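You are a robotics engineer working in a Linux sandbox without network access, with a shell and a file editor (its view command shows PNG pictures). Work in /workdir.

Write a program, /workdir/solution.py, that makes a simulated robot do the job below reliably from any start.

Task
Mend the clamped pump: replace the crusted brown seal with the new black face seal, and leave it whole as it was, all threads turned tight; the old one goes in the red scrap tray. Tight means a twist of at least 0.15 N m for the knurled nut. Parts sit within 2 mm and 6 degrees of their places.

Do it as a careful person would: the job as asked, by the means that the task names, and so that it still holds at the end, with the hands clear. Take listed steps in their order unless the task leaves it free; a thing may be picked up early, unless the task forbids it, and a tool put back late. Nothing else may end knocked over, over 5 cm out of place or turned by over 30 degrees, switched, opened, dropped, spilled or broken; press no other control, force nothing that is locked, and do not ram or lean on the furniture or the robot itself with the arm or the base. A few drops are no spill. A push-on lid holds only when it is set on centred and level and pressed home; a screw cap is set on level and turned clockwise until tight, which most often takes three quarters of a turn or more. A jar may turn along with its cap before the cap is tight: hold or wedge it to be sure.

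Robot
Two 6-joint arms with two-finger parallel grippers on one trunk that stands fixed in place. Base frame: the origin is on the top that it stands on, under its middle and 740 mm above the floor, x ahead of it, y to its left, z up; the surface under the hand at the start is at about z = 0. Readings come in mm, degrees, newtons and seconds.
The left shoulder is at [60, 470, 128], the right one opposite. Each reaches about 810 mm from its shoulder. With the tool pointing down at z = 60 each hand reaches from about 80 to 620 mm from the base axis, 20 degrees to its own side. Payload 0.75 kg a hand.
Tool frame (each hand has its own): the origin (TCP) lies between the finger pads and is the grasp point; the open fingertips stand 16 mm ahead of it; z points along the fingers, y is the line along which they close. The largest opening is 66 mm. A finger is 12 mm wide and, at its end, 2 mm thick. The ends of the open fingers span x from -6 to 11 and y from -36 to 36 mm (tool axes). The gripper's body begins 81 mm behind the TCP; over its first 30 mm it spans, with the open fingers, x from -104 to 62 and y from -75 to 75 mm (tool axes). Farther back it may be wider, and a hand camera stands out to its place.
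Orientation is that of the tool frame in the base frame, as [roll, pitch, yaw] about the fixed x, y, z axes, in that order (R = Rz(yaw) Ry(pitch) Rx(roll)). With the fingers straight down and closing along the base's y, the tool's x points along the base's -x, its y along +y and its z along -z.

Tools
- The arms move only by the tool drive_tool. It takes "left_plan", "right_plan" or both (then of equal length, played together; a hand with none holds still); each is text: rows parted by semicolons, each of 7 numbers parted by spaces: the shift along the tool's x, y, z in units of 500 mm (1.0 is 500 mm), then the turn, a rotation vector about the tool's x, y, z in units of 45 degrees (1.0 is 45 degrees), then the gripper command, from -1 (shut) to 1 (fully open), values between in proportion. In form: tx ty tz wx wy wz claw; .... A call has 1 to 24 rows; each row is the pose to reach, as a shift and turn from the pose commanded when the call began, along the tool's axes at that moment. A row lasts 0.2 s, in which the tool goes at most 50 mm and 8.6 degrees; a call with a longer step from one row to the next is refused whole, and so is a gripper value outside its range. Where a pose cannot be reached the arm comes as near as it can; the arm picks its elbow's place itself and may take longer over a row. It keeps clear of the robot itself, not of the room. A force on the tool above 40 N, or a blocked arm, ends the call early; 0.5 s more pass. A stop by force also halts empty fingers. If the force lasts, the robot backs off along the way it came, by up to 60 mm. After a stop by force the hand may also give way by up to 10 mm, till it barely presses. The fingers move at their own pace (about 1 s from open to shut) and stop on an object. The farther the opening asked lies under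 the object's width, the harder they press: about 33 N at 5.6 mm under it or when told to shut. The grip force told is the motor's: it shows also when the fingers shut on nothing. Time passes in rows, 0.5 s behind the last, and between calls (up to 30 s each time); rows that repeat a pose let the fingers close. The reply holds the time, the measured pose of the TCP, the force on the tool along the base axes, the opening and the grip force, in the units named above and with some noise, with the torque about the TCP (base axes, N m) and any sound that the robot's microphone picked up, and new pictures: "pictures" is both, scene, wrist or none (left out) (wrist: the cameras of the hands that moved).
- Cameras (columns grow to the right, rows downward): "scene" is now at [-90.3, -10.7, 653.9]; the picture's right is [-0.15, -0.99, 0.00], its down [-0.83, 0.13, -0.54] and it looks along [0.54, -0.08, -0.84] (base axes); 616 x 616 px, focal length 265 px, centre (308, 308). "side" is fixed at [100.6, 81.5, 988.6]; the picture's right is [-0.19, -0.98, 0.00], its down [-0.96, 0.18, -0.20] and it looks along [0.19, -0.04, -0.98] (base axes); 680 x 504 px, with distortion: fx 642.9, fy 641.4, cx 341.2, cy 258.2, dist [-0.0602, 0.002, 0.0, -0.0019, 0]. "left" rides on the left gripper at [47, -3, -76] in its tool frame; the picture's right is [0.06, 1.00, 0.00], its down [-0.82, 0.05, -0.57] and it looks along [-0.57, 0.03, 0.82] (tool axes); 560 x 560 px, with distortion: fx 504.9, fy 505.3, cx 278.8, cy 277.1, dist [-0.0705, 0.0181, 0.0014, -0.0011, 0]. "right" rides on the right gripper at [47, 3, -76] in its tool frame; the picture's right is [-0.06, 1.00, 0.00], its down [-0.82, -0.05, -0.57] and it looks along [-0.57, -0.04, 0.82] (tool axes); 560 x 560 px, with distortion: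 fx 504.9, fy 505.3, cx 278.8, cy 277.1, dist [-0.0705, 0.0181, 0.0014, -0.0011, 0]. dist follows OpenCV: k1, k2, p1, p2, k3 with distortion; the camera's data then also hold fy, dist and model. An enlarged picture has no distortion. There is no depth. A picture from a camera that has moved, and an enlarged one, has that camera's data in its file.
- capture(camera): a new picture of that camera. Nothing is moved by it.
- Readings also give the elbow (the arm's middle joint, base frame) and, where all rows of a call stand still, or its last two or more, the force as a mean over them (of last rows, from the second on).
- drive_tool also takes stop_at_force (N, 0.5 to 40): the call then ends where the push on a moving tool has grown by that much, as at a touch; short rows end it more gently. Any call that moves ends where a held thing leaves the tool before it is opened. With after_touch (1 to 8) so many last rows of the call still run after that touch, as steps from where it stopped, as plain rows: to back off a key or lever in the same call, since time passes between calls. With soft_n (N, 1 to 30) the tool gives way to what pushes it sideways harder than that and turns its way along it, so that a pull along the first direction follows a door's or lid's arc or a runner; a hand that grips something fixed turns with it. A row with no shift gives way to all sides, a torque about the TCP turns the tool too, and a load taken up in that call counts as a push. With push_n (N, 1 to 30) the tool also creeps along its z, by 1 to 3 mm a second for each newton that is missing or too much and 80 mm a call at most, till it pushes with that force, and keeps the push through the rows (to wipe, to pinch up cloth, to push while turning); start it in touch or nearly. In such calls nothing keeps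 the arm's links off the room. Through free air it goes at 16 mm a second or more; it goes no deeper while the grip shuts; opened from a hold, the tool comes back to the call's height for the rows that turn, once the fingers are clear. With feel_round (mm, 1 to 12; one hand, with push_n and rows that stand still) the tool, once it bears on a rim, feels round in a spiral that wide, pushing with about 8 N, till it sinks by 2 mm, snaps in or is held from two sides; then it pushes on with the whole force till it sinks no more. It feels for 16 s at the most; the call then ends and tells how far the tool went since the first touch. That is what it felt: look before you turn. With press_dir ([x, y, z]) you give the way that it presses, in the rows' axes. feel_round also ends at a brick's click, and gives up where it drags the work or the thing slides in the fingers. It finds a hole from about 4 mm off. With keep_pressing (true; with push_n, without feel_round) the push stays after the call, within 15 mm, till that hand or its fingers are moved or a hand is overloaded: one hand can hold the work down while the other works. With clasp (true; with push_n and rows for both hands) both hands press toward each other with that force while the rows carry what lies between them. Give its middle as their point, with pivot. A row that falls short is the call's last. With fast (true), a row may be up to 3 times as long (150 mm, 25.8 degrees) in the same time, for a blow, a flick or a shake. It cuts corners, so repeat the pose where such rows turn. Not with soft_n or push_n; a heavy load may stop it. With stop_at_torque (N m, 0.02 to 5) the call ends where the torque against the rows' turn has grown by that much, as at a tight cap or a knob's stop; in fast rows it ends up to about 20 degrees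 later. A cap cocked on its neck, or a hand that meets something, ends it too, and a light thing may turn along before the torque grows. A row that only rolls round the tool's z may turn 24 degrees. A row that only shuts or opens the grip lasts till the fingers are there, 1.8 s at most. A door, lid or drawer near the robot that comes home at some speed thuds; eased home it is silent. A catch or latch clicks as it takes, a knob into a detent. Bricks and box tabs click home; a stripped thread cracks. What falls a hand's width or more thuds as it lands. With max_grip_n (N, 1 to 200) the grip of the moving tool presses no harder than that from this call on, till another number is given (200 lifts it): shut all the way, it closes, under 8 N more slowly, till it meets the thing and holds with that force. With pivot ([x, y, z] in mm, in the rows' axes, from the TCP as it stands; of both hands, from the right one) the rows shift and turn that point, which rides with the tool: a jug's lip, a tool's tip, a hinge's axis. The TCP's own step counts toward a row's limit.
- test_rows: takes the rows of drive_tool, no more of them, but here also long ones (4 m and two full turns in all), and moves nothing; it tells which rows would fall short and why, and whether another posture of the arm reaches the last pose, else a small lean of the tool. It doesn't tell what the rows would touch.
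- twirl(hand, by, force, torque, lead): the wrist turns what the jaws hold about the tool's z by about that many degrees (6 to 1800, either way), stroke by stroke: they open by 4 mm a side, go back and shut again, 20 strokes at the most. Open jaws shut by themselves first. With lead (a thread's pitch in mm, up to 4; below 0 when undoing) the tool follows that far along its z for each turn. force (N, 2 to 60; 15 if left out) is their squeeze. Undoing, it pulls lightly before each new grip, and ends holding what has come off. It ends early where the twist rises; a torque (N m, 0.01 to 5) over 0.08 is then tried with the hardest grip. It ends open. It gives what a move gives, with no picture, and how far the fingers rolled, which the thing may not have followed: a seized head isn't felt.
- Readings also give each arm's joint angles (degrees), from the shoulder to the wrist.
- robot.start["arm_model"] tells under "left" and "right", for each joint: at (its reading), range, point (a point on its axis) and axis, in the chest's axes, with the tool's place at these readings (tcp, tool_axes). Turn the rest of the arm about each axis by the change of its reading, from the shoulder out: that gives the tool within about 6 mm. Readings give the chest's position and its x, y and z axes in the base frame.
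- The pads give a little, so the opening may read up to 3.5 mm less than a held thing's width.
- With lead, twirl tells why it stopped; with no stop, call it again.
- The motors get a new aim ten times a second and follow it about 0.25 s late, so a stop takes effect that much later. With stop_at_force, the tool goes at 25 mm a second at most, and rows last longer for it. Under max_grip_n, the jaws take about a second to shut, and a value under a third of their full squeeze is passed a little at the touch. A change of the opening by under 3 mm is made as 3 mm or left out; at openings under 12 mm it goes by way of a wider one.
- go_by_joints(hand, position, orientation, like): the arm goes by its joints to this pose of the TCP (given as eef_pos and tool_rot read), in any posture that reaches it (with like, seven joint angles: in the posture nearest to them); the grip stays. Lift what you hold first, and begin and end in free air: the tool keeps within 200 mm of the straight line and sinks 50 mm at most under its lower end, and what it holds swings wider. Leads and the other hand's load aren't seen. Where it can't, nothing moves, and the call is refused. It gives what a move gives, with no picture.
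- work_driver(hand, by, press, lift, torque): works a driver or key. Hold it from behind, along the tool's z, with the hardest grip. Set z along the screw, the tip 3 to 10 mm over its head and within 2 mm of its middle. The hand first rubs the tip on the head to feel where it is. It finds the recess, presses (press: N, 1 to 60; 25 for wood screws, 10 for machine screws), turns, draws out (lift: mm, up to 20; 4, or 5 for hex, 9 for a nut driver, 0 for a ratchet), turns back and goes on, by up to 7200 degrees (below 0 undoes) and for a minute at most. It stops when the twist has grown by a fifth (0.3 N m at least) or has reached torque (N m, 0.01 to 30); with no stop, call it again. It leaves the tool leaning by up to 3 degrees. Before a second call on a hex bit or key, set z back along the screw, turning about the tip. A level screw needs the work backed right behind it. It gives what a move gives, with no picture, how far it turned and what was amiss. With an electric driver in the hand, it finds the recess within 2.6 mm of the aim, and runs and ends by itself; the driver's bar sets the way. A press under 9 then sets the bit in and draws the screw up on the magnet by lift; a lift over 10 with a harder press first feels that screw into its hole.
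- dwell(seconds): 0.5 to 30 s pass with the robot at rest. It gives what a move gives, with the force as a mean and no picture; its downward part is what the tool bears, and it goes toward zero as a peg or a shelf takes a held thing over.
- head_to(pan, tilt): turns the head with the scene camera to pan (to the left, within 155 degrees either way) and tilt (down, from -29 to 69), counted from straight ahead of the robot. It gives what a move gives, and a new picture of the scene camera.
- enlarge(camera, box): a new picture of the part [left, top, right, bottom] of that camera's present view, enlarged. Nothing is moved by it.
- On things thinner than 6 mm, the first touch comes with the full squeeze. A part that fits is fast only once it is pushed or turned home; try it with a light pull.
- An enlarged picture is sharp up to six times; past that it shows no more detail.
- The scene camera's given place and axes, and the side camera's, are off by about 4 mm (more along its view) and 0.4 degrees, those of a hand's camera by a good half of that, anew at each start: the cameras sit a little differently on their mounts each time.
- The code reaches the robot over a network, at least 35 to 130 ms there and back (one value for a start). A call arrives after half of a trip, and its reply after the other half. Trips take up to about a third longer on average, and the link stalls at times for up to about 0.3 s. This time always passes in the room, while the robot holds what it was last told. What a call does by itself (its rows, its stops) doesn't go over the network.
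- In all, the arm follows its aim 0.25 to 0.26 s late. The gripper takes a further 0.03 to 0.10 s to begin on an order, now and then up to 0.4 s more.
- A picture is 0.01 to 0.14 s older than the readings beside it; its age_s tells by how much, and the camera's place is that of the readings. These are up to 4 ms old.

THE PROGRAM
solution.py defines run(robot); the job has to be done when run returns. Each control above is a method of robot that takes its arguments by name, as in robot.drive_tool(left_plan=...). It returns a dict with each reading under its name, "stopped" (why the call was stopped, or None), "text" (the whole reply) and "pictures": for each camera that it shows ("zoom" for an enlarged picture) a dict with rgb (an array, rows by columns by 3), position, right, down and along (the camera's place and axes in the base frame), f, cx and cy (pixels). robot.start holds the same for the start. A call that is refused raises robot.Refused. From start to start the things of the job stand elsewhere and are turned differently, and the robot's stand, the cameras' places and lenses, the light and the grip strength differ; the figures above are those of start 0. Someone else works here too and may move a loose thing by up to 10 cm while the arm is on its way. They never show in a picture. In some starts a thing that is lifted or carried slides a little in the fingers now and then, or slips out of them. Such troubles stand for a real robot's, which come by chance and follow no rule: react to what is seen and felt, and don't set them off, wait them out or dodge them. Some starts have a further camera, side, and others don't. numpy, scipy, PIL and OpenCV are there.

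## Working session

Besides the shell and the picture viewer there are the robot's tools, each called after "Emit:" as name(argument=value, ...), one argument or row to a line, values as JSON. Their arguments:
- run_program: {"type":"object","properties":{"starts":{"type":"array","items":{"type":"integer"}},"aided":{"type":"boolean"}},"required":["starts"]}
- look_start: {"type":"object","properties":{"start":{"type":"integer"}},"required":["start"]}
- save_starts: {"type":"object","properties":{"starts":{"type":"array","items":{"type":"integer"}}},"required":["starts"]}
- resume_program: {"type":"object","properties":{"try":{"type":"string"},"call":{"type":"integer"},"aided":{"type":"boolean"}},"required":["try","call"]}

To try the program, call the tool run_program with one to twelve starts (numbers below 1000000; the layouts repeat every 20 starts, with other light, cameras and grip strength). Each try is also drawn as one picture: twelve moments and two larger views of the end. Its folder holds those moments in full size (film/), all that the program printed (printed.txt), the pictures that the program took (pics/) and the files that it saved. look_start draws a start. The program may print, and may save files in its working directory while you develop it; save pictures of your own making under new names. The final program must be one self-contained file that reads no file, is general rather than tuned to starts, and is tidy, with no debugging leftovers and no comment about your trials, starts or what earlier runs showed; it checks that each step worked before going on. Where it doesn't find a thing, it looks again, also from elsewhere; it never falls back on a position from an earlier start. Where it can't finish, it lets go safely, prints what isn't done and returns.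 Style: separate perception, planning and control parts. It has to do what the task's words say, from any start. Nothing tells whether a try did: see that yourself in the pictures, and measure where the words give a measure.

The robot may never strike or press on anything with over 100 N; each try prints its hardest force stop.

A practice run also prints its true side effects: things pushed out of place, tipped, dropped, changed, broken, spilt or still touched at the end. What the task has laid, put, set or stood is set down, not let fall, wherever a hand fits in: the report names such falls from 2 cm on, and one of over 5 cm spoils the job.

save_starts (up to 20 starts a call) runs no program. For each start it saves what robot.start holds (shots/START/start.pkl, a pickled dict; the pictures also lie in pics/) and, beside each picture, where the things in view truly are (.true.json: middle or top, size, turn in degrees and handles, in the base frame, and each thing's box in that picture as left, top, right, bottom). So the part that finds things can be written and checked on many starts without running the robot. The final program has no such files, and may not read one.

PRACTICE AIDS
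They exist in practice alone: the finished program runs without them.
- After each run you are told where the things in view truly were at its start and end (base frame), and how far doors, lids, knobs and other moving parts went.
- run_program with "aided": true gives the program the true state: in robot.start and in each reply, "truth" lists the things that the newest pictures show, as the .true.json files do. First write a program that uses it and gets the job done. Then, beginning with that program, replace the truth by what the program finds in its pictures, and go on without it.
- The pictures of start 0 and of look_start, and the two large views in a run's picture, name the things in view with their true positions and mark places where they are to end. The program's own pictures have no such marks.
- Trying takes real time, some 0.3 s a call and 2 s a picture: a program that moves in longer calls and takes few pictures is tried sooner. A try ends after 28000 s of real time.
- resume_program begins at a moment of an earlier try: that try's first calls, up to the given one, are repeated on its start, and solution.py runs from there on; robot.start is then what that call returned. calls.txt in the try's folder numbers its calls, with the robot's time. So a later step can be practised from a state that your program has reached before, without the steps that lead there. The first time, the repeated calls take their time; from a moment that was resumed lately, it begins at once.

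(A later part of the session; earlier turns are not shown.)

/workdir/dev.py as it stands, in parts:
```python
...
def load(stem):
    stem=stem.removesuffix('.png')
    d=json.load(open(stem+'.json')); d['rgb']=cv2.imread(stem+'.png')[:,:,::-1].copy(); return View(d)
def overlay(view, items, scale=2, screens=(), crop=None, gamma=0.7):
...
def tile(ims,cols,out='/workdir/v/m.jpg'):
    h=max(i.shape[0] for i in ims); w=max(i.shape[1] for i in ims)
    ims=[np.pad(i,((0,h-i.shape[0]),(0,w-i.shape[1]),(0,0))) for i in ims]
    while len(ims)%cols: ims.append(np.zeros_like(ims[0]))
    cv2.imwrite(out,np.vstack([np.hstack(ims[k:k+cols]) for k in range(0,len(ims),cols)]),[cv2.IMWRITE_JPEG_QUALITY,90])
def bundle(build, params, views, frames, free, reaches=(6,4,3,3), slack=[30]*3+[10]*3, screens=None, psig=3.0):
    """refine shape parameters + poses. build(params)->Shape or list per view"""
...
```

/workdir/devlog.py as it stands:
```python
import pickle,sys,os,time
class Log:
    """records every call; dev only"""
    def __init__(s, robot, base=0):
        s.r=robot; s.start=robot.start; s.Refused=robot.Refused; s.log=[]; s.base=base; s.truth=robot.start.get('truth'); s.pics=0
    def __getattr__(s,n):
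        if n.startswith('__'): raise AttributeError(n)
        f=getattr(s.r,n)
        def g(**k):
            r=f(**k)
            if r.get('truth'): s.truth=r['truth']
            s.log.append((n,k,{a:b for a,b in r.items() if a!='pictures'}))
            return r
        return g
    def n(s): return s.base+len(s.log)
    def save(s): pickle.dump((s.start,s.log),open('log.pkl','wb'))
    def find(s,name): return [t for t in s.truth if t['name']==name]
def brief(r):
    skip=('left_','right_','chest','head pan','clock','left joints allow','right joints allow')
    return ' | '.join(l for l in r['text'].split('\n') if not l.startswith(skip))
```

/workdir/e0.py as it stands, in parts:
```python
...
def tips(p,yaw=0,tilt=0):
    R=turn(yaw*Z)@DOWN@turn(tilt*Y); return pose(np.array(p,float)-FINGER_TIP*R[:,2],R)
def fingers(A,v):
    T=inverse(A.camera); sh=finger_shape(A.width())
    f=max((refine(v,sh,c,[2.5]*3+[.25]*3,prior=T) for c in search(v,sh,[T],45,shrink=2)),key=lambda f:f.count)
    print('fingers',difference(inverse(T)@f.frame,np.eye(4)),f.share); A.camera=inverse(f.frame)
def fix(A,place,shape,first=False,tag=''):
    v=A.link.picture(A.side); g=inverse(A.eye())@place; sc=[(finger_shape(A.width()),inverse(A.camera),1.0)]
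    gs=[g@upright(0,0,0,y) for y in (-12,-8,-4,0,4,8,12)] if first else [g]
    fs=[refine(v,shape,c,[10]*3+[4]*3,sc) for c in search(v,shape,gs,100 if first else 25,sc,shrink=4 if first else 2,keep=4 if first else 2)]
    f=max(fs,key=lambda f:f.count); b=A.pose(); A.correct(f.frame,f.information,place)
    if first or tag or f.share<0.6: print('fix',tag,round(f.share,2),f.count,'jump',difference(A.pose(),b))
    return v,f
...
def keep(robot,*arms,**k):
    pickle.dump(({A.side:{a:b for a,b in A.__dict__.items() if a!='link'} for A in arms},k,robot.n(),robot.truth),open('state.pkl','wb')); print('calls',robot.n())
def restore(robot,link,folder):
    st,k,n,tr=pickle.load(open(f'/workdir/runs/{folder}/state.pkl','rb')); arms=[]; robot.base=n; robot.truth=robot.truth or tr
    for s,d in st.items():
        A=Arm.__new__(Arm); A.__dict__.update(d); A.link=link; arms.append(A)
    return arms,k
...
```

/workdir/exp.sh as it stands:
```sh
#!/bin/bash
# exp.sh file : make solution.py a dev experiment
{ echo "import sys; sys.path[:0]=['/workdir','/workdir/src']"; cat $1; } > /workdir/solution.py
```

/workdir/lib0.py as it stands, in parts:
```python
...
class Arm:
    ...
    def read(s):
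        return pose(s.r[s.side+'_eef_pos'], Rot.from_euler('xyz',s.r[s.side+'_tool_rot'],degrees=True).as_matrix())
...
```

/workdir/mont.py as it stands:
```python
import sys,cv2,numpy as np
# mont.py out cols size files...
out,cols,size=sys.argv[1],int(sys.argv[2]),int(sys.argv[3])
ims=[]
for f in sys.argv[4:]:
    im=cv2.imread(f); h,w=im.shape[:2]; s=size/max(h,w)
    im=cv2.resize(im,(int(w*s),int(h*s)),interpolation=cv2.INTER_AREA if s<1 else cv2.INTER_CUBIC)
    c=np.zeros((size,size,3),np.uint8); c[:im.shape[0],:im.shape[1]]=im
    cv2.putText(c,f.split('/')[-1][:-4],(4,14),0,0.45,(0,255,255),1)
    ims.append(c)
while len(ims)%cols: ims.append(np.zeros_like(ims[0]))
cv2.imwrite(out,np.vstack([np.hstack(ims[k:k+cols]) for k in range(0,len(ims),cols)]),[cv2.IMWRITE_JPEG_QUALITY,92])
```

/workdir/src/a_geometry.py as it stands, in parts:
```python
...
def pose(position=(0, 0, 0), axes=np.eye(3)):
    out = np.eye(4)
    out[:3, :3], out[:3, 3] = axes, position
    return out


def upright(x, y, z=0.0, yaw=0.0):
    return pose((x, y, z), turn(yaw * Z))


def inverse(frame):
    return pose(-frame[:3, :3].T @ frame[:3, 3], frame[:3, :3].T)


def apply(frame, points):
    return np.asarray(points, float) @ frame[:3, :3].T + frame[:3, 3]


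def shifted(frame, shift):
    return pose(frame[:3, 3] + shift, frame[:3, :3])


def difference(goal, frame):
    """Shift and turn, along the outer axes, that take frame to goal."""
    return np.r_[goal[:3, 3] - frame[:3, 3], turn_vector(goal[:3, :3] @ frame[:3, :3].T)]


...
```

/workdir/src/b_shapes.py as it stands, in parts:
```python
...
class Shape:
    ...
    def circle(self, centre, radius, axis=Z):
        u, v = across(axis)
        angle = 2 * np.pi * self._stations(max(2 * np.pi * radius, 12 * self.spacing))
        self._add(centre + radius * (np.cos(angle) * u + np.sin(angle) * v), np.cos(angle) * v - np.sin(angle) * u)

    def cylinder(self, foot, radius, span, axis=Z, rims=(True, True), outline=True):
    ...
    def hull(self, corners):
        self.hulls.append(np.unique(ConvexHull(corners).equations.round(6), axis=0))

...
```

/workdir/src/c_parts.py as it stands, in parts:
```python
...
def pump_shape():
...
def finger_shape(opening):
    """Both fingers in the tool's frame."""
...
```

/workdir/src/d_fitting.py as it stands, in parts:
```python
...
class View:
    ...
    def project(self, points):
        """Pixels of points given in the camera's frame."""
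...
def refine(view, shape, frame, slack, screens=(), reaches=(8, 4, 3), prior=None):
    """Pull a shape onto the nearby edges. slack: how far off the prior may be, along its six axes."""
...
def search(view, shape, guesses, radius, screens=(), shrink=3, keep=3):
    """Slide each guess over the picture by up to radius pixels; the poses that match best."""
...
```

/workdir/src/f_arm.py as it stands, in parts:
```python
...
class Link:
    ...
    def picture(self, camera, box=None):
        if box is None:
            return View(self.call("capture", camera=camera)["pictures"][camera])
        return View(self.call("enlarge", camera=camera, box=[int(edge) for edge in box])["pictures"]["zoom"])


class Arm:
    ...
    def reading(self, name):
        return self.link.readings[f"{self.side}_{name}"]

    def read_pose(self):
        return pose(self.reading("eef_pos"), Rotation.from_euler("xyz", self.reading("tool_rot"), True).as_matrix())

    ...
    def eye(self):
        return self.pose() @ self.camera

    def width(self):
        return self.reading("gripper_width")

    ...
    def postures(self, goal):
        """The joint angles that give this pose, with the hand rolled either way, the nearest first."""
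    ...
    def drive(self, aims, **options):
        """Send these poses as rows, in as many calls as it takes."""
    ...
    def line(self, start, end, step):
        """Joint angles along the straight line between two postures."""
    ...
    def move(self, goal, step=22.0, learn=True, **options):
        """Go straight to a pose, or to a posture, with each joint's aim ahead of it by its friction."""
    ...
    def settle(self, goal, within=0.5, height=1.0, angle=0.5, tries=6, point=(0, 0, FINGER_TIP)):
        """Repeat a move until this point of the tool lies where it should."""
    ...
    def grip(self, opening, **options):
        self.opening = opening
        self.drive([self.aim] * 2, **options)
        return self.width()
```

View /workdir/v/m.jpg

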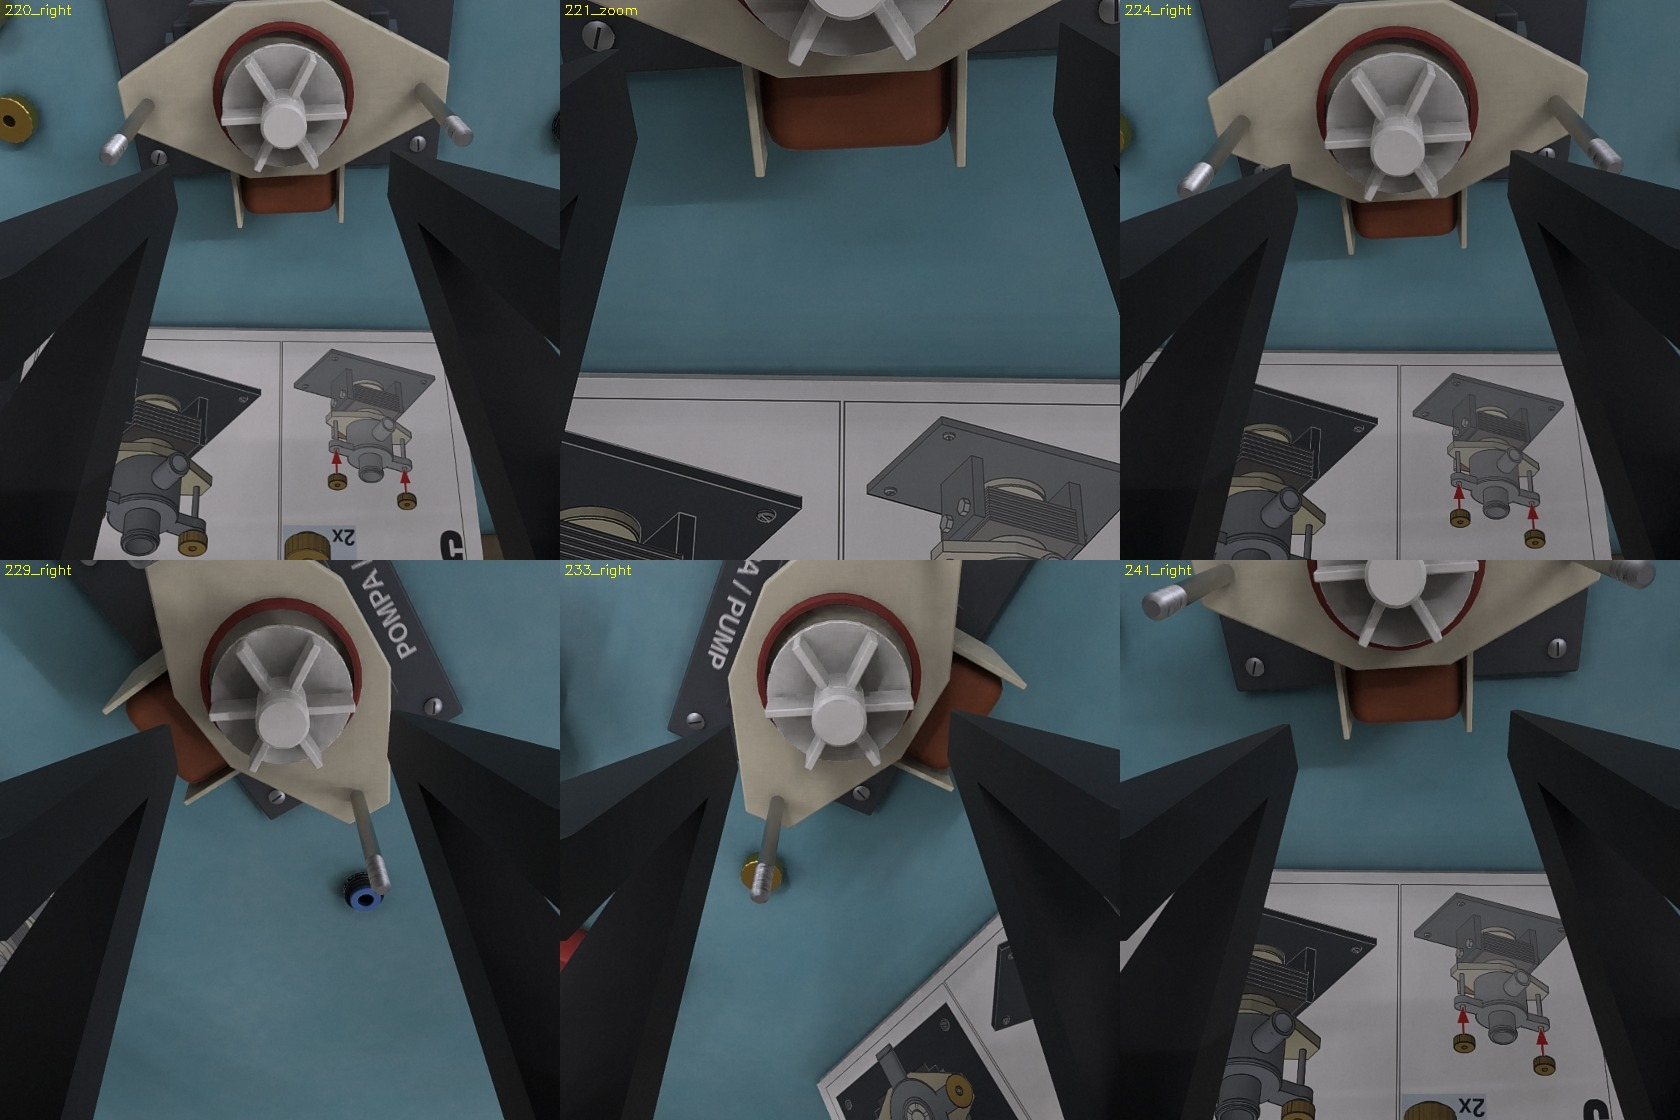

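```bash
cd /workdir && cat > ba4.py <<'E'
from dev import *
from c_parts import *
import pickle
st,k,n,tr=pickle.load(open('runs/010_start4/state.pkl','rb')) if False else (None,)*4
R='runs/010_start4/pics/'
names=['220','224','229','233','237','241']
views=[load(R+n+'_right') for n in names]
place=upright(285,-50)
PUMP=pump_shape()
frames=[]
for v in views:
    g=inverse(v.reported)@place
    gs=[g@upright(0,0,0,y) for y in (-12,-8,-4,0,4,8,12)]
    f=max((refine(v,PUMP,c,[10]*3+[4]*3) for c in search(v,PUMP,gs,100,shrink=4,keep=4)),key=lambda f:f.count)
    frames.append(f.frame); print(f.share)
pickle.dump(frames,open('ba4f.pkl','wb'))
def build(p):
    s=pump_shape(); s.spacing=1.0
    s.cylinder((0,0,0),19*0+p['dr'],(86,p['dz']),rims=(False,True),outline=False)
    s.cylinder((0,0,0),p['hr'],(p['dz'],p['hz']),rims=(False,True))
    for a in range(0,360,60):
        F=upright(0,0,0,a+90+p['yaw'])
        c=[(p['hr'],p['vt']),(p['vr'],p['vt']),(p['vr'],-p['vt']),(p['hr'],-p['vt'])]
        s.line(*[apply(F,(x,y,p['vz'])) for x,y in c][:2]); s.line(*[apply(F,(x,y,p['vz'])) for x,y in c][2:])
        s.hull([apply(F,(x,y,z)) for x,y in c for z in (p['dz'],p['vz'])])
    s.circle((0,0,p['gz']),p['go']); s.circle((0,0,p['gz']),p['gi'])
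    for y in (-46,46): s.circle((0,y,p['sz']),2.2)
    return s
p=dict(dr=19,dz=88,hr=5.5,hz=106,vt=1,vr=18.5,vz=97,yaw=0,gz=76,go=24,gi=21,sz=121)
p,frames=bundle(build,p,views,frames,list(p),reaches=(8,6,4,3,3,3),screens=[[(finger_shape(44),inverse(pose((47,3,-76)))*0+np.eye(4),0)] if False else () for v in views])
tile([overlay(v,[(build(p),f)],scale=2,crop=(60,0,500,260)) for v,f in zip(views[:4],frames)],2)
E
python ba4.py
```

```text
0.8633093525179856
0.801452784503632
0.8622754491017964
0.6277602523659306
0.7342657342657343
0.9045936395759717
shares [0.85 0.81 0.87 0.85 0.72 0.9 ]
dr=19.17(0.02) dz=88.42(0.08) hr=6.00(0.02) hz=107.03(0.10) vt=1.05(0.01) vr=18.49(3.00) vz=98.39(0.07) yaw=-0.03(0.05) gz=75.85(0.08) go=23.42(0.02) gi=20.73(0.02) sz=121.66(0.10)
```

View /workdir/v/m.jpg

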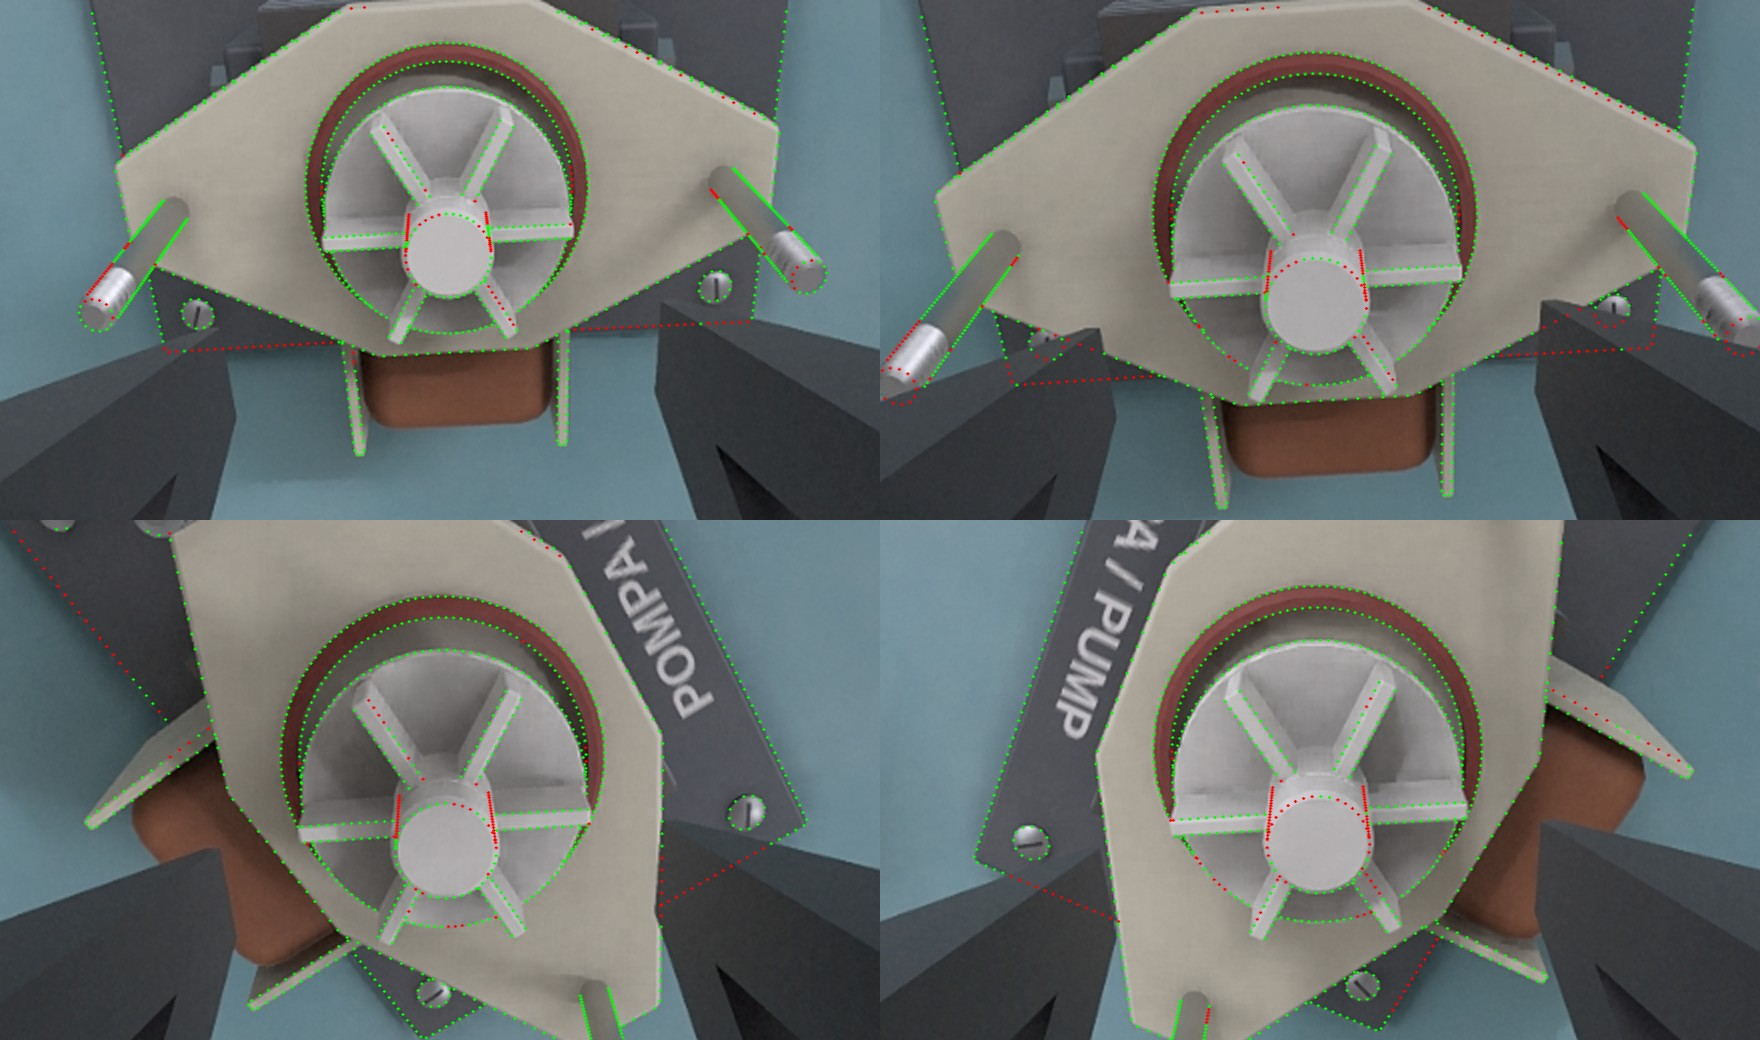

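```bash
cd /workdir && cat > e3m.py <<'E'
def main(robot,link):
    (A,B),k=restore(robot,link,'010_start4'); place,spots,sg=k['place'],k['spots'],k['sg']
    A.grip(24); A.settle(tips(apply(place,[0,0,115]))); fix(A,place,PUMP,tag='a')
    g=tips(apply(place,[0,0,99.5])); A.move(g,step=4); print(A.settle(g),difference(A.pose(),g))
    print(A.grip(0,max_grip_n=200)); link.picture(A.side)
    for dz in range(14):
        r=A.drive([shifted(A.aim,3*Z)]*3); print(dz,difference(A.aim,A.read_pose())[:3],difference(A.pose(),g)[:3],A.width(),A.reading('force'),tr(robot,'pump impeller'),brief(r))
    link.picture(A.side); print(tr(robot,'pump impeller'))
    A.move(tips(apply(place,[0,0,150]))); link.picture(A.side)
    spot=apply(place,[-130,sg*10,0]); spots.append(spot)
    A.move(tips(spot+150*Z)); A.move(tips(spot+30*Z)); A.settle(tips(spot+18*Z)); A.move(tips(spot+13.5*Z),step=3); A.grip(30); A.move(tips(spot+50*Z),step=8); link.picture(A.side); print(spot,tr(robot,'pump impeller'))
    A.move(tips(spot+170*Z)); A.grip(44)
    for dx,dy,z,yaw in [(0,0,125,0),(0,0,105,0),(0,0,105,60),(0,0,125,-60),(-30,0,110,0),(20,0,130,0)]:
        A.move(tips(apply(place,[dx,dy,140]),yaw)); A.move(tips(apply(place,[dx,dy,z]),yaw)); v,f=fix(A,place,PUMP,tag='i')
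        p=v.project(apply(f.frame,[[0,0,85]]))[0]; link.picture(A.side,np.clip([p[0]-70,p[1]-70,p[0]+70,p[1]+70],0,559)); A.move(tips(apply(place,[dx,dy,140]),yaw))
    A.move(tips(apply(place,[0,0,150])))
    print(robot.truth)
    keep(robot,A,B,place=place,spots=spots,sg=sg)
E
cat e0.py e3m.py > e3.py; ./exp.sh e3.py
```

```text
(no output)
```

Emit:
resume_program(
  try="010_start4",
  call=206,
  aided=true,
)

```text
start 4: the program ran to its end; ended at 437 s after 70 calls; force stops 0; side effects: none; picture: runs/011_start4/film.png
truly, at the start (base frame, mm): black face seal middle [323.0, 94.0, 6.0], turned -141.0 degrees; pump housing middle [272.0, -50.0, 105.0], turned -90.0 degrees; pump impeller middle [285.0, -50.0, 96.0], turned -90.0 degrees; knurled nut middle [285.0, -4.0, 118.0], turned -90.0 degrees; knurled nut middle [285.0, -96.0, 118.0], turned -90.0 degrees; scrap top [225.0, -330.0, 4.0], turned -90.0 degrees; leaflet middle [536.0, -167.0, 133.0], turned -94.0 degrees; red scrap tray middle [225.0, -330.0, 14.0], turned -90.0 degrees; hose clip middle [575.0, 510.0, 6.0], turned -20.0 degrees; pipe elbow middle [615.0, 370.0, 24.0], turned -60.0 degrees
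truly, at the end (base frame, mm): black face seal middle [323.0, 94.0, 6.0], turned -141.0 degrees; pump housing middle [141.0, -140.0, 31.0], turned -90.0 degrees; pump impeller middle [154.0, -59.0, 10.0], turned -90.0 degrees; knurled nut middle [304.0, -181.0, 6.0], turned -100.0 degrees; knurled nut middle [254.0, -179.0, 6.0], turned -95.0 degrees; crusted brown seal middle [285.0, -50.0, 80.0], turned -90.0 degrees; scrap top [225.0, -330.0, 4.0], turned -90.0 degrees; leaflet middle [536.0, -167.0, 133.0], turned -94.0 degrees; red scrap tray middle [225.0, -330.0, 14.0], turned -90.0 degrees; hose clip middle [575.0, 510.0, 6.0], turned -20.0 degrees; pipe elbow middle [615.0, 370.0, 24.0], turned -60.0 degrees
2.0 [-1.4, -2.4, -4.4] [([285.0, -50.0, 117.0], -90.0, 1)] 
9 [ 0.97 -0.17 17.75] [ 0.73  0.87 24.86] 12.0 [-1.6, -3.1, -4.6] [([286.0, -49.0, 121.0], -90.0, 1)] 
10 [ 1.07  0.63 20.05] [ 0.63  0.05 25.53] 12.0 [-1.4, -2.0, -5.6] [([285.0, -50.0, 122.0], -90.0, 1)] 
11 [ 0.97  0.83 20.35] [ 0.74 -0.14 28.23] 12.0 [-0.7, -2.5, -5.0] [([285.0, -50.0, 124.0], -90.0, 1)] 
12 [ 0.57  0.03 18.95] [ 1.11  0.64 32.65] 12.0 [-2.3, -2.3, -3.7] [([285.0, -49.0, 129.0], -90.0, 1)] 
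13 [ 0.67  0.23 20.45] [ 1.    0.41 34.13] 12.0 [-1.1, -1.5, -5.0] [([285.0, -50.0, 130.0], -90.0, 1)] 
[([285.0, -50.0, 131.0], -90.0, 1)]
[155. -60.   0.] [([154.0, -59.0, 10.0], -90.0, 0)]
fix i 0.81 273 jump [-0.01  0.11  0.21  0.02 -0.04  0.01]
fix i 0.83 238 jump [ 0.15 -0.3  -0.07 -0.05 -0.02  0.01]
fix i 0.88 248 jump [-0.33  0.06  0.04  0.04  0.29 -0.03]
fix i 0.91 272 jump [ 0.33 -0.02  0.19 -0.03 -0.15 -0.03]
fix i 1.0 379 jump [-0.27  0.27 -0.33  0.02  0.05  0.04]
fix i 0.92 292 jump [ 0.31 -0.14  0.21  0.03 -0.04 -0.03]
[{'name': 'black face seal', 'centre': [323.0, 94.0, 6.0], 'size': [22.0, 22.0, 12.0], 'yaw': -141.0, 'tilt': 0, 'foot_top_z': [0.0, 12.0]}, {'name': 'pump housing', 'centre': [141.0, -140.0, 31.0], 'size': [110.0, 82.0, 62.0], 'yaw': -90.0, 'tilt': 0, 'foot_top_z': [0.0, 62.0]}, {'name': 'pump impeller', 'centre': [154.0, -59.0, 10.0], 'size': [38.0, 38.0, 20.0], 'yaw': -90.0, 'tilt': 0, 'foot_top_z': [0.0, 20.0]}, {'name': 'knurled nut', 'centre': [304.0, -181.0, 6.0], 'size': [22.0, 22.0, 12.0], 'yaw': -100.0, 'tilt': 0, 'foot_top_z': [0.0, 12.0]}, {'name': 'knurled nut', 'centre': [254.0, -179.0, 6.0], 'size': [22.0, 22.0, 12.0], 'yaw': -95.0, 'tilt': 0, 'foot_top_z': [0.0, 12.0]}, {'name': 'crusted brown seal', 'centre': [285.0, -50.0, 80.0], 'size': [22.0, 22.0, 12.0], 'yaw': -90.0, 'tilt': 0, 'foot_top_z': [74.0, 86.0]}, {'name': 'scrap', 'top': [225.0, -330.0, 4.0], 'size': [104.0, 84.0], 'yaw': -90.0}, {'name': 'leaflet', 'centre': [536.0, -167.0, 133.0], 'size': [420.0, 193.0, 265.0], 'yaw': -94.0, 'tilt': 0, 'foot_top_z': [0.0, 265.0]}, {'name': 'red scrap tray', 'centre': [225.0, -330.0, 14.0], 'size': [110.0, 90.0, 28.0], 'yaw': -90.0, 'tilt': 0, 'foot_top_z': [0.0, 28.0]}, {'name': 'hose clip', 'centre': [575.0, 510.0, 6.0], 'size':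 [42.0, 49.0, 12.0], 'yaw': -20.0, 'tilt': 0, 'foot_top_z': [0.0, 12.0]}, {'name': 'pipe elbow', 'centre': [615.0, 370.0, 24.0], 'size': [95.0, 94.0, 48.0], 'yaw': -60.0, 'tilt': 0, 'foot_top_z': [0.0, 48.0]}]
calls 276
```

```bash
cd /workdir && head -12 runs/011_start4/printed.txt | cut -c1-200; ls runs/011_start4/pics/*.png | xargs -n1 basename | tr '\n' ' '; python mont.py v/m.jpg 4 480 $(ls runs/011_start4/pics/*zoom.png)  $(ls runs/011_start4/pics/*right.png | sed -n '4p;6p')
```

```text
fix a 0.79 240 jump [ 0.1   0.11 -0.11  0.   -0.02  0.01]
True [ 0.36  0.28 -0.05  0.1  -0.04 -0.08]
12.0
0 [ 1.07  0.83 13.85] [ 0.66 -0.02  1.85] 12.0 [-3.6, -6.5, -2.1] [([285.0, -50.0, 98.0], -90.0, 0)] heard: pop
1 [ 1.17  0.63 14.55] [0.56 0.16 4.13] 12.0 [-3.2, -6.5, -4.3] [([285.0, -50.0, 101.0], -90.0, 0)] 
2 [ 1.27  1.03 16.05] [ 0.46 -0.24  5.61] 12.0 [-2.6, -3.8, -4.5] [([285.0, -50.0, 102.0], -90.0, 0)] 
3 [ 1.37  0.93 16.75] [ 0.37 -0.14  7.9 ] 12.0 [-1.4, -4.4, -4.8] [([285.0, -50.0, 104.0], -90.0, 0)] 
4 [ 1.17  0.73 17.65] [0.54 0.01 9.97] 12.0 [-1.6, -2.6, -4.6] [([285.0, -50.0, 106.0], -90.0, 0)] 
5 [ 1.47  1.33 18.95] [ 0.27 -0.57 11.67] 12.0 [-2.1, -2.7, -4.5] [([285.0, -51.0, 108.0], -90.0, 1)] 
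6 [ 0.97  0.53 17.95] [ 0.74  0.19 15.67] 12.0 [-0.9, -3.2, -4.2] [([285.0, -50.0, 112.0], -90.0, 1)] 
7 [ 0.97  0.73 18.05] [ 0.74 -0.   18.55] 12.0 [-1.2, -3.1, -5.4] [([285.0, -50.0, 115.0], -90.0, 1)] 
8 [ 1.27  0.93 19.25] [ 0.44 -0.22 20.33] 12.0 [-1.4, -2.4, -4.4] [([285.0, -50.0, 117.0], -90.0, 1)] 
249_right.png 255_right.png 271_right.png 273_right.png 284_right.png 289_right.png 290_zoom.png 295_right.png 296_zoom.png 300_right.png 301_zoom.png 305_right.png 306_zoom.png 311_right.png 312_zoom.png 316_right.png 317_zoom.png 
```

View /workdir/v/m.jpg

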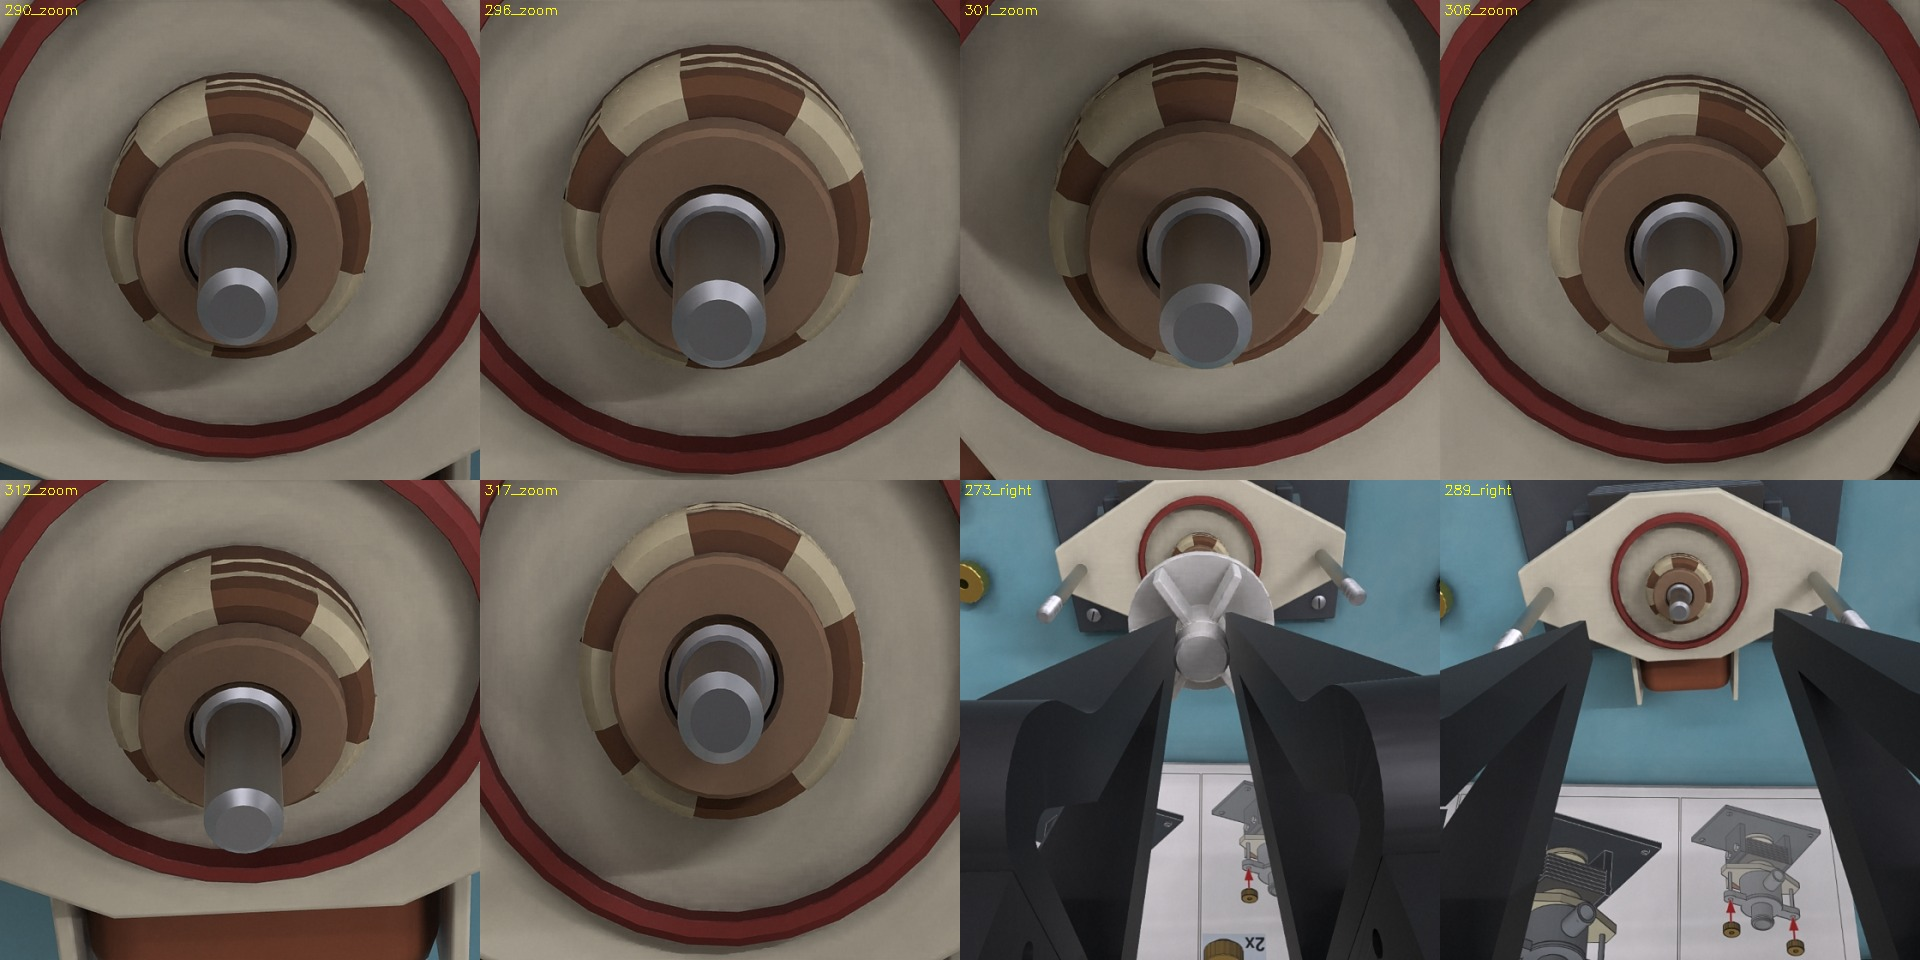

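```bash
cd /workdir && cat > e3m.py <<'E'
def zoom(A,v,T,p,r=70):
    p=v.project(apply(T,[p]))[0]; return A.link.picture(A.side,np.clip([p[0]-r,p[1]-r,p[0]+r,p[1]+r],0,559))
def main(robot,link):
    (A,B),k=restore(robot,link,'011_start4'); place,spots,sg=k['place'],k['spots'],k['sg']
    A.grip(32); A.settle(tips(apply(place,[0,0,105]))); fix(A,place,PUMP)
    g=tips(apply(place,[0,0,77])); A.move(g,step=4); print(A.settle(g),difference(A.pose(),g))
    print(A.grip(0,max_grip_n=200)); link.picture(A.side)
    for dz in range(10):
        r=A.drive([shifted(A.aim,3*Z)]*3); print(dz,difference(A.aim,A.read_pose())[:3],difference(A.pose(),g)[:3],A.width(),A.reading('force'),tr(robot,'crusted brown seal'),brief(r))
    link.picture(A.side)
    A.move(tips(apply(place,[0,0,150])),step=8); link.picture(A.side)
    spot=np.array(robot.find('scrap')[0]['top'],float)
    A.move(tips(spot+150*Z)); link.picture(A.side);A.move(tips(spot+30*Z)); A.settle(tips(spot+8*Z)); A.move(tips(spot+3*Z),step=3); A.grip(34); A.move(tips(spot+50*Z),step=8); link.picture(A.side); print(spot,tr(robot,'crusted brown seal'))
    A.move(tips(spot+170*Z)); A.grip(44)
    for dx,dy,z,yaw in [(0,0,105,0),(0,0,105,60),(0,0,125,-60),(-30,0,110,0)]:
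        A.move(tips(apply(place,[dx,dy,140]),yaw)); A.move(tips(apply(place,[dx,dy,z]),yaw)); v,f=fix(A,place,PUMP)
        zoom(A,v,f.frame,[0,0,85]); A.move(tips(apply(place,[dx,dy,140]),yaw))
    s=np.array(robot.find('black face seal')[0]['centre'],float)*(1,1,0)
    A.move(tips(s+150*Z))
    for dx,dy,z,yaw in [(0,0,60,0),(0,0,30,0),(0,0,30,60),(0,0,30,-60),(-30,0,20,0)]:
        A.move(tips(s+[dx,dy,z],yaw)); v=link.picture(A.side); zoom(A,v,inverse(A.eye()),s+6*Z)
    A.move(tips(s+30*Z))
    keep(robot,A,B,place=place,spots=spots,sg=sg,s=s)
E
cat e0.py e3m.py > e3.py; ./exp.sh e3.py
```

```text
(no output)
```

Emit:
resume_program(
  try="011_start4",
  call=276,
  aided=true,
)

```text
start 4: the program crashed; ended at 515 s after 55 calls; force stops 0; side effects: none; picture: runs/012_start4/film.png
truly, at the start (base frame, mm): black face seal middle [323.0, 94.0, 6.0], turned -141.0 degrees; pump housing middle [272.0, -50.0, 105.0], turned -90.0 degrees; pump impeller middle [285.0, -50.0, 96.0], turned -90.0 degrees; knurled nut middle [285.0, -4.0, 118.0], turned -90.0 degrees; knurled nut middle [285.0, -96.0, 118.0], turned -90.0 degrees; scrap top [225.0, -330.0, 4.0], turned -90.0 degrees; leaflet middle [536.0, -167.0, 133.0], turned -94.0 degrees; red scrap tray middle [225.0, -330.0, 14.0], turned -90.0 degrees; hose clip middle [575.0, 510.0, 6.0], turned -20.0 degrees; pipe elbow middle [615.0, 370.0, 24.0], turned -60.0 degrees
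truly, at the end (base frame, mm): black face seal middle [323.0, 94.0, 6.0], turned -141.0 degrees; pump housing middle [141.0, -140.0, 31.0], turned -90.0 degrees; pump impeller middle [154.0, -59.0, 10.0], turned -90.0 degrees; knurled nut middle [304.0, -181.0, 6.0], turned -100.0 degrees; knurled nut middle [254.0, -179.0, 6.0], turned -95.0 degrees; crusted brown seal middle [224.0, -330.0, 10.0], turned -90.0 degrees; scrap top [225.0, -330.0, 4.0], turned -90.0 degrees; leaflet middle [536.0, -167.0, 133.0], turned -94.0 degrees; red scrap tray middle [225.0, -330.0, 14.0], turned -90.0 degrees; hose clip middle [575.0, 510.0, 6.0], turned -20.0 degrees; pipe elbow middle [615.0, 370.0, 24.0], turned -60.0 degrees
True [-0.23  0.3  -0.13  0.08 -0.06  0.02]
20.9
0 [ 2.54  1.12 16.1 ] [-0.71 -0.12  0.13] 20.9 [-1.6, -2.8, -3.7] [([285.0, -50.0, 81.0], -90.0, 0)] 
1 [ 2.44  1.12 15.9 ] [-0.61 -0.14  3.29] 20.9 [-2.2, -4.5, -5.3] [([285.0, -50.0, 84.0], -90.0, 0)] 
2 [ 2.34  1.02 17.  ] [-0.51 -0.04  5.18] 20.9 [-0.4, -1.1, -2.8] [([285.0, -50.0, 86.0], -90.0, 0)] 
3 [ 2.54  1.02 19.  ] [-0.71 -0.04  6.18] 20.9 [-1.6, -3.1, -5.3] [([285.0, -50.0, 87.0], -90.0, 0)] 
4 [ 2.24  1.22 20.  ] [-0.4  -0.24  8.16] 20.9 [-0.4, -2.3, -5.3] [([285.0, -50.0, 89.0], -90.0, 1)] 
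5 [ 2.04  0.62 19.  ] [-0.21  0.33 12.15] 20.9 [-0.2, -0.4, -3.9] [([285.0, -50.0, 93.0], -90.0, 1)] 
6 [ 2.24  0.92 20.1 ] [-0.4   0.04 14.03] 20.9 [-1.4, -1.5, -5.2] [([285.0, -50.0, 95.0], -90.0, 1)] 
7 [ 2.44  1.32 21.3 ] [-0.6  -0.38 15.79] 20.9 [-0.7, -2.1, -5.3] [([285.0, -50.0, 97.0], -90.0, 1)] 
8 [ 2.24  0.82 21.2 ] [-0.4   0.11 18.89] 20.9 [-0.8, -1.8, -4.9] [([285.0, -50.0, 100.0], -90.0, 1)] 
9 [ 2.24  1.02 22.7 ] [-0.41 -0.1  20.38] 20.9 [0.0, -0.7, -4.2] [([285.0, -50.0, 101.0], -90.0, 1)] 
[ 225. -330.    4.] [([224.0, -330.0, 10.0], -90.0, 0)]
Traceback (most recent call last):
  File "solution.py", line 22, in run
    try: main(robot,link)
         ~~~~^^^^^^^^^^^^
  File "solution.py", line 60, in main
    A.move(tips(s+150*Z))
    ~~~~~~^^^^^^^^^^^^^^^
  File "/workdir/src/f_arm.py", line 190, in move
    raise Trouble(f"the {self.side} arm can't reach {goal[:3, 3].round()}")
f_arm.Trouble: the right arm can't reach [323.  94. 166.]
```

```bash
cd /workdir && python - <<'E'
s=open('e3m.py').read()
s=s.replace("""    A.move(tips(s+150*Z))
""","""    A.move(tips([200,-300,180])); A,B=B,A
    fingers(A,link.picture(A.side)); A.move(A.postures(tips([260,40,170]))[0]); fix(A,place,PUMP,True); A.move(tips(s+150*Z))
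""").replace("keep(robot,A,B,","keep(robot,B,A,")
open('e3m.py','w').write(s)
E
cat e0.py e3m.py > e3.py; ./exp.sh e3.py
```

```text
(no output)
```

Emit:
resume_program(
  try="011_start4",
  call=276,
  aided=true,
)

```text
start 4: the program ran to its end; ended at 547 s after 77 calls; force stops 0; side effects: none; picture: runs/013_start4/film.png
truly, at the start (base frame, mm): black face seal middle [323.0, 94.0, 6.0], turned -141.0 degrees; pump housing middle [272.0, -50.0, 105.0], turned -90.0 degrees; pump impeller middle [285.0, -50.0, 96.0], turned -90.0 degrees; knurled nut middle [285.0, -4.0, 118.0], turned -90.0 degrees; knurled nut middle [285.0, -96.0, 118.0], turned -90.0 degrees; scrap top [225.0, -330.0, 4.0], turned -90.0 degrees; leaflet middle [536.0, -167.0, 133.0], turned -94.0 degrees; red scrap tray middle [225.0, -330.0, 14.0], turned -90.0 degrees; hose clip middle [575.0, 510.0, 6.0], turned -20.0 degrees; pipe elbow middle [615.0, 370.0, 24.0], turned -60.0 degrees
truly, at the end (base frame, mm): black face seal middle [323.0, 94.0, 6.0], turned -141.0 degrees; pump housing middle [141.0, -140.0, 31.0], turned -90.0 degrees; pump impeller middle [154.0, -59.0, 10.0], turned -90.0 degrees; knurled nut middle [304.0, -181.0, 6.0], turned -100.0 degrees; knurled nut middle [254.0, -179.0, 6.0], turned -95.0 degrees; crusted brown seal middle [223.0, -330.0, 10.0], turned -69.0 degrees; scrap top [225.0, -330.0, 4.0], turned -90.0 degrees; red scrap tray middle [225.0, -330.0, 14.0], turned -90.0 degrees; leaflet middle [536.0, -167.0, 133.0], turned -94.0 degrees; pipe elbow middle [615.0, 370.0, 24.0], turned -60.0 degrees
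True [-0.   -0.29  0.04 -0.03  0.08  0.02]
20.9
0 [ 1.93  1.18 16.4 ] [-0.22 -0.08  0.37] 20.9 [0.5, -1.2, -5.0] [([285.0, -50.0, 81.0], -90.0, 0)] 
1 [ 1.73  1.28 16.6 ] [-0.02 -0.21  3.13] 20.9 [-1.2, -3.5, -4.7] [([285.0, -50.0, 83.0], -90.0, 0)] 
2 [ 1.83  1.18 17.6 ] [-0.11 -0.11  5.12] 20.9 [-1.3, -3.0, -5.2] [([285.0, -50.0, 85.0], -90.0, 0)] 
3 [ 1.73  1.38 18.9 ] [-0.02 -0.31  6.8 ] 20.9 [-1.1, -2.3, -6.1] [([285.0, -50.0, 87.0], -90.0, 0)] 
4 [ 1.73  1.18 19.3 ] [-0.01 -0.12  9.38] 20.9 [-1.2, -2.8, -5.2] [([285.0, -50.0, 90.0], -90.0, 1)] 
5 [ 1.63  0.98 19.3 ] [ 0.08  0.05 12.35] 20.9 [-2.2, -2.7, -4.1] [([285.0, -50.0, 93.0], -90.0, 1)] 
6 [ 1.83  1.08 20.9 ] [-0.13 -0.07 13.74] 20.9 [-0.3, -2.0, -4.6] [([285.0, -50.0, 94.0], -90.0, 1)] 
7 [ 2.23  1.58 21.8 ] [-0.51 -0.57 15.8 ] 20.9 [-0.8, -2.2, -5.7] [([284.0, -51.0, 96.0], -90.0, 1)] 
8 [ 1.63  1.28 21.6 ] [ 0.08 -0.27 19.01] 20.9 [-0.5, -0.5, -4.2] [([285.0, -50.0, 99.0], -90.0, 1)] 
9 [ 1.83  1.28 23.  ] [-0.13 -0.28 20.59] 20.9 [-0.2, -0.9, -4.8] [([284.0, -51.0, 101.0], -90.0, 1)] 
[ 225. -330.    4.] [([223.0, -330.0, 10.0], -69.0, 0)]
fingers [-2.75  0.2  -1.7  -0.02  0.03 -0.03] 0.6983240223463687
fix  0.78 228 jump [ 8.37 -6.05  6.06  2.42 -2.71 -1.58]
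calls 353
```

```bash
cd /workdir && ls runs/013_start4/pics/*.png | xargs -n1 basename | tr '\n' ' '; python mont.py v/m.jpg 4 480 $(ls runs/013_start4/pics/*zoom.png | sed -n '1p;4p;5p;6p;7p;9p')  $(ls runs/013_start4/pics/*right.png | sed -n '4p;6p')
```

```text
328_right.png 333_right.png 345_right.png 347_right.png 349_right.png 357_right.png 362_right.png 363_zoom.png 367_right.png 368_zoom.png 372_right.png 374_zoom.png 378_right.png 379_zoom.png 382_left.png 384_left.png 387_left.png 388_zoom.png 390_left.png 391_zoom.png 394_left.png 395_zoom.png 397_left.png 398_zoom.png 400_left.png 401_zoom.png 
```

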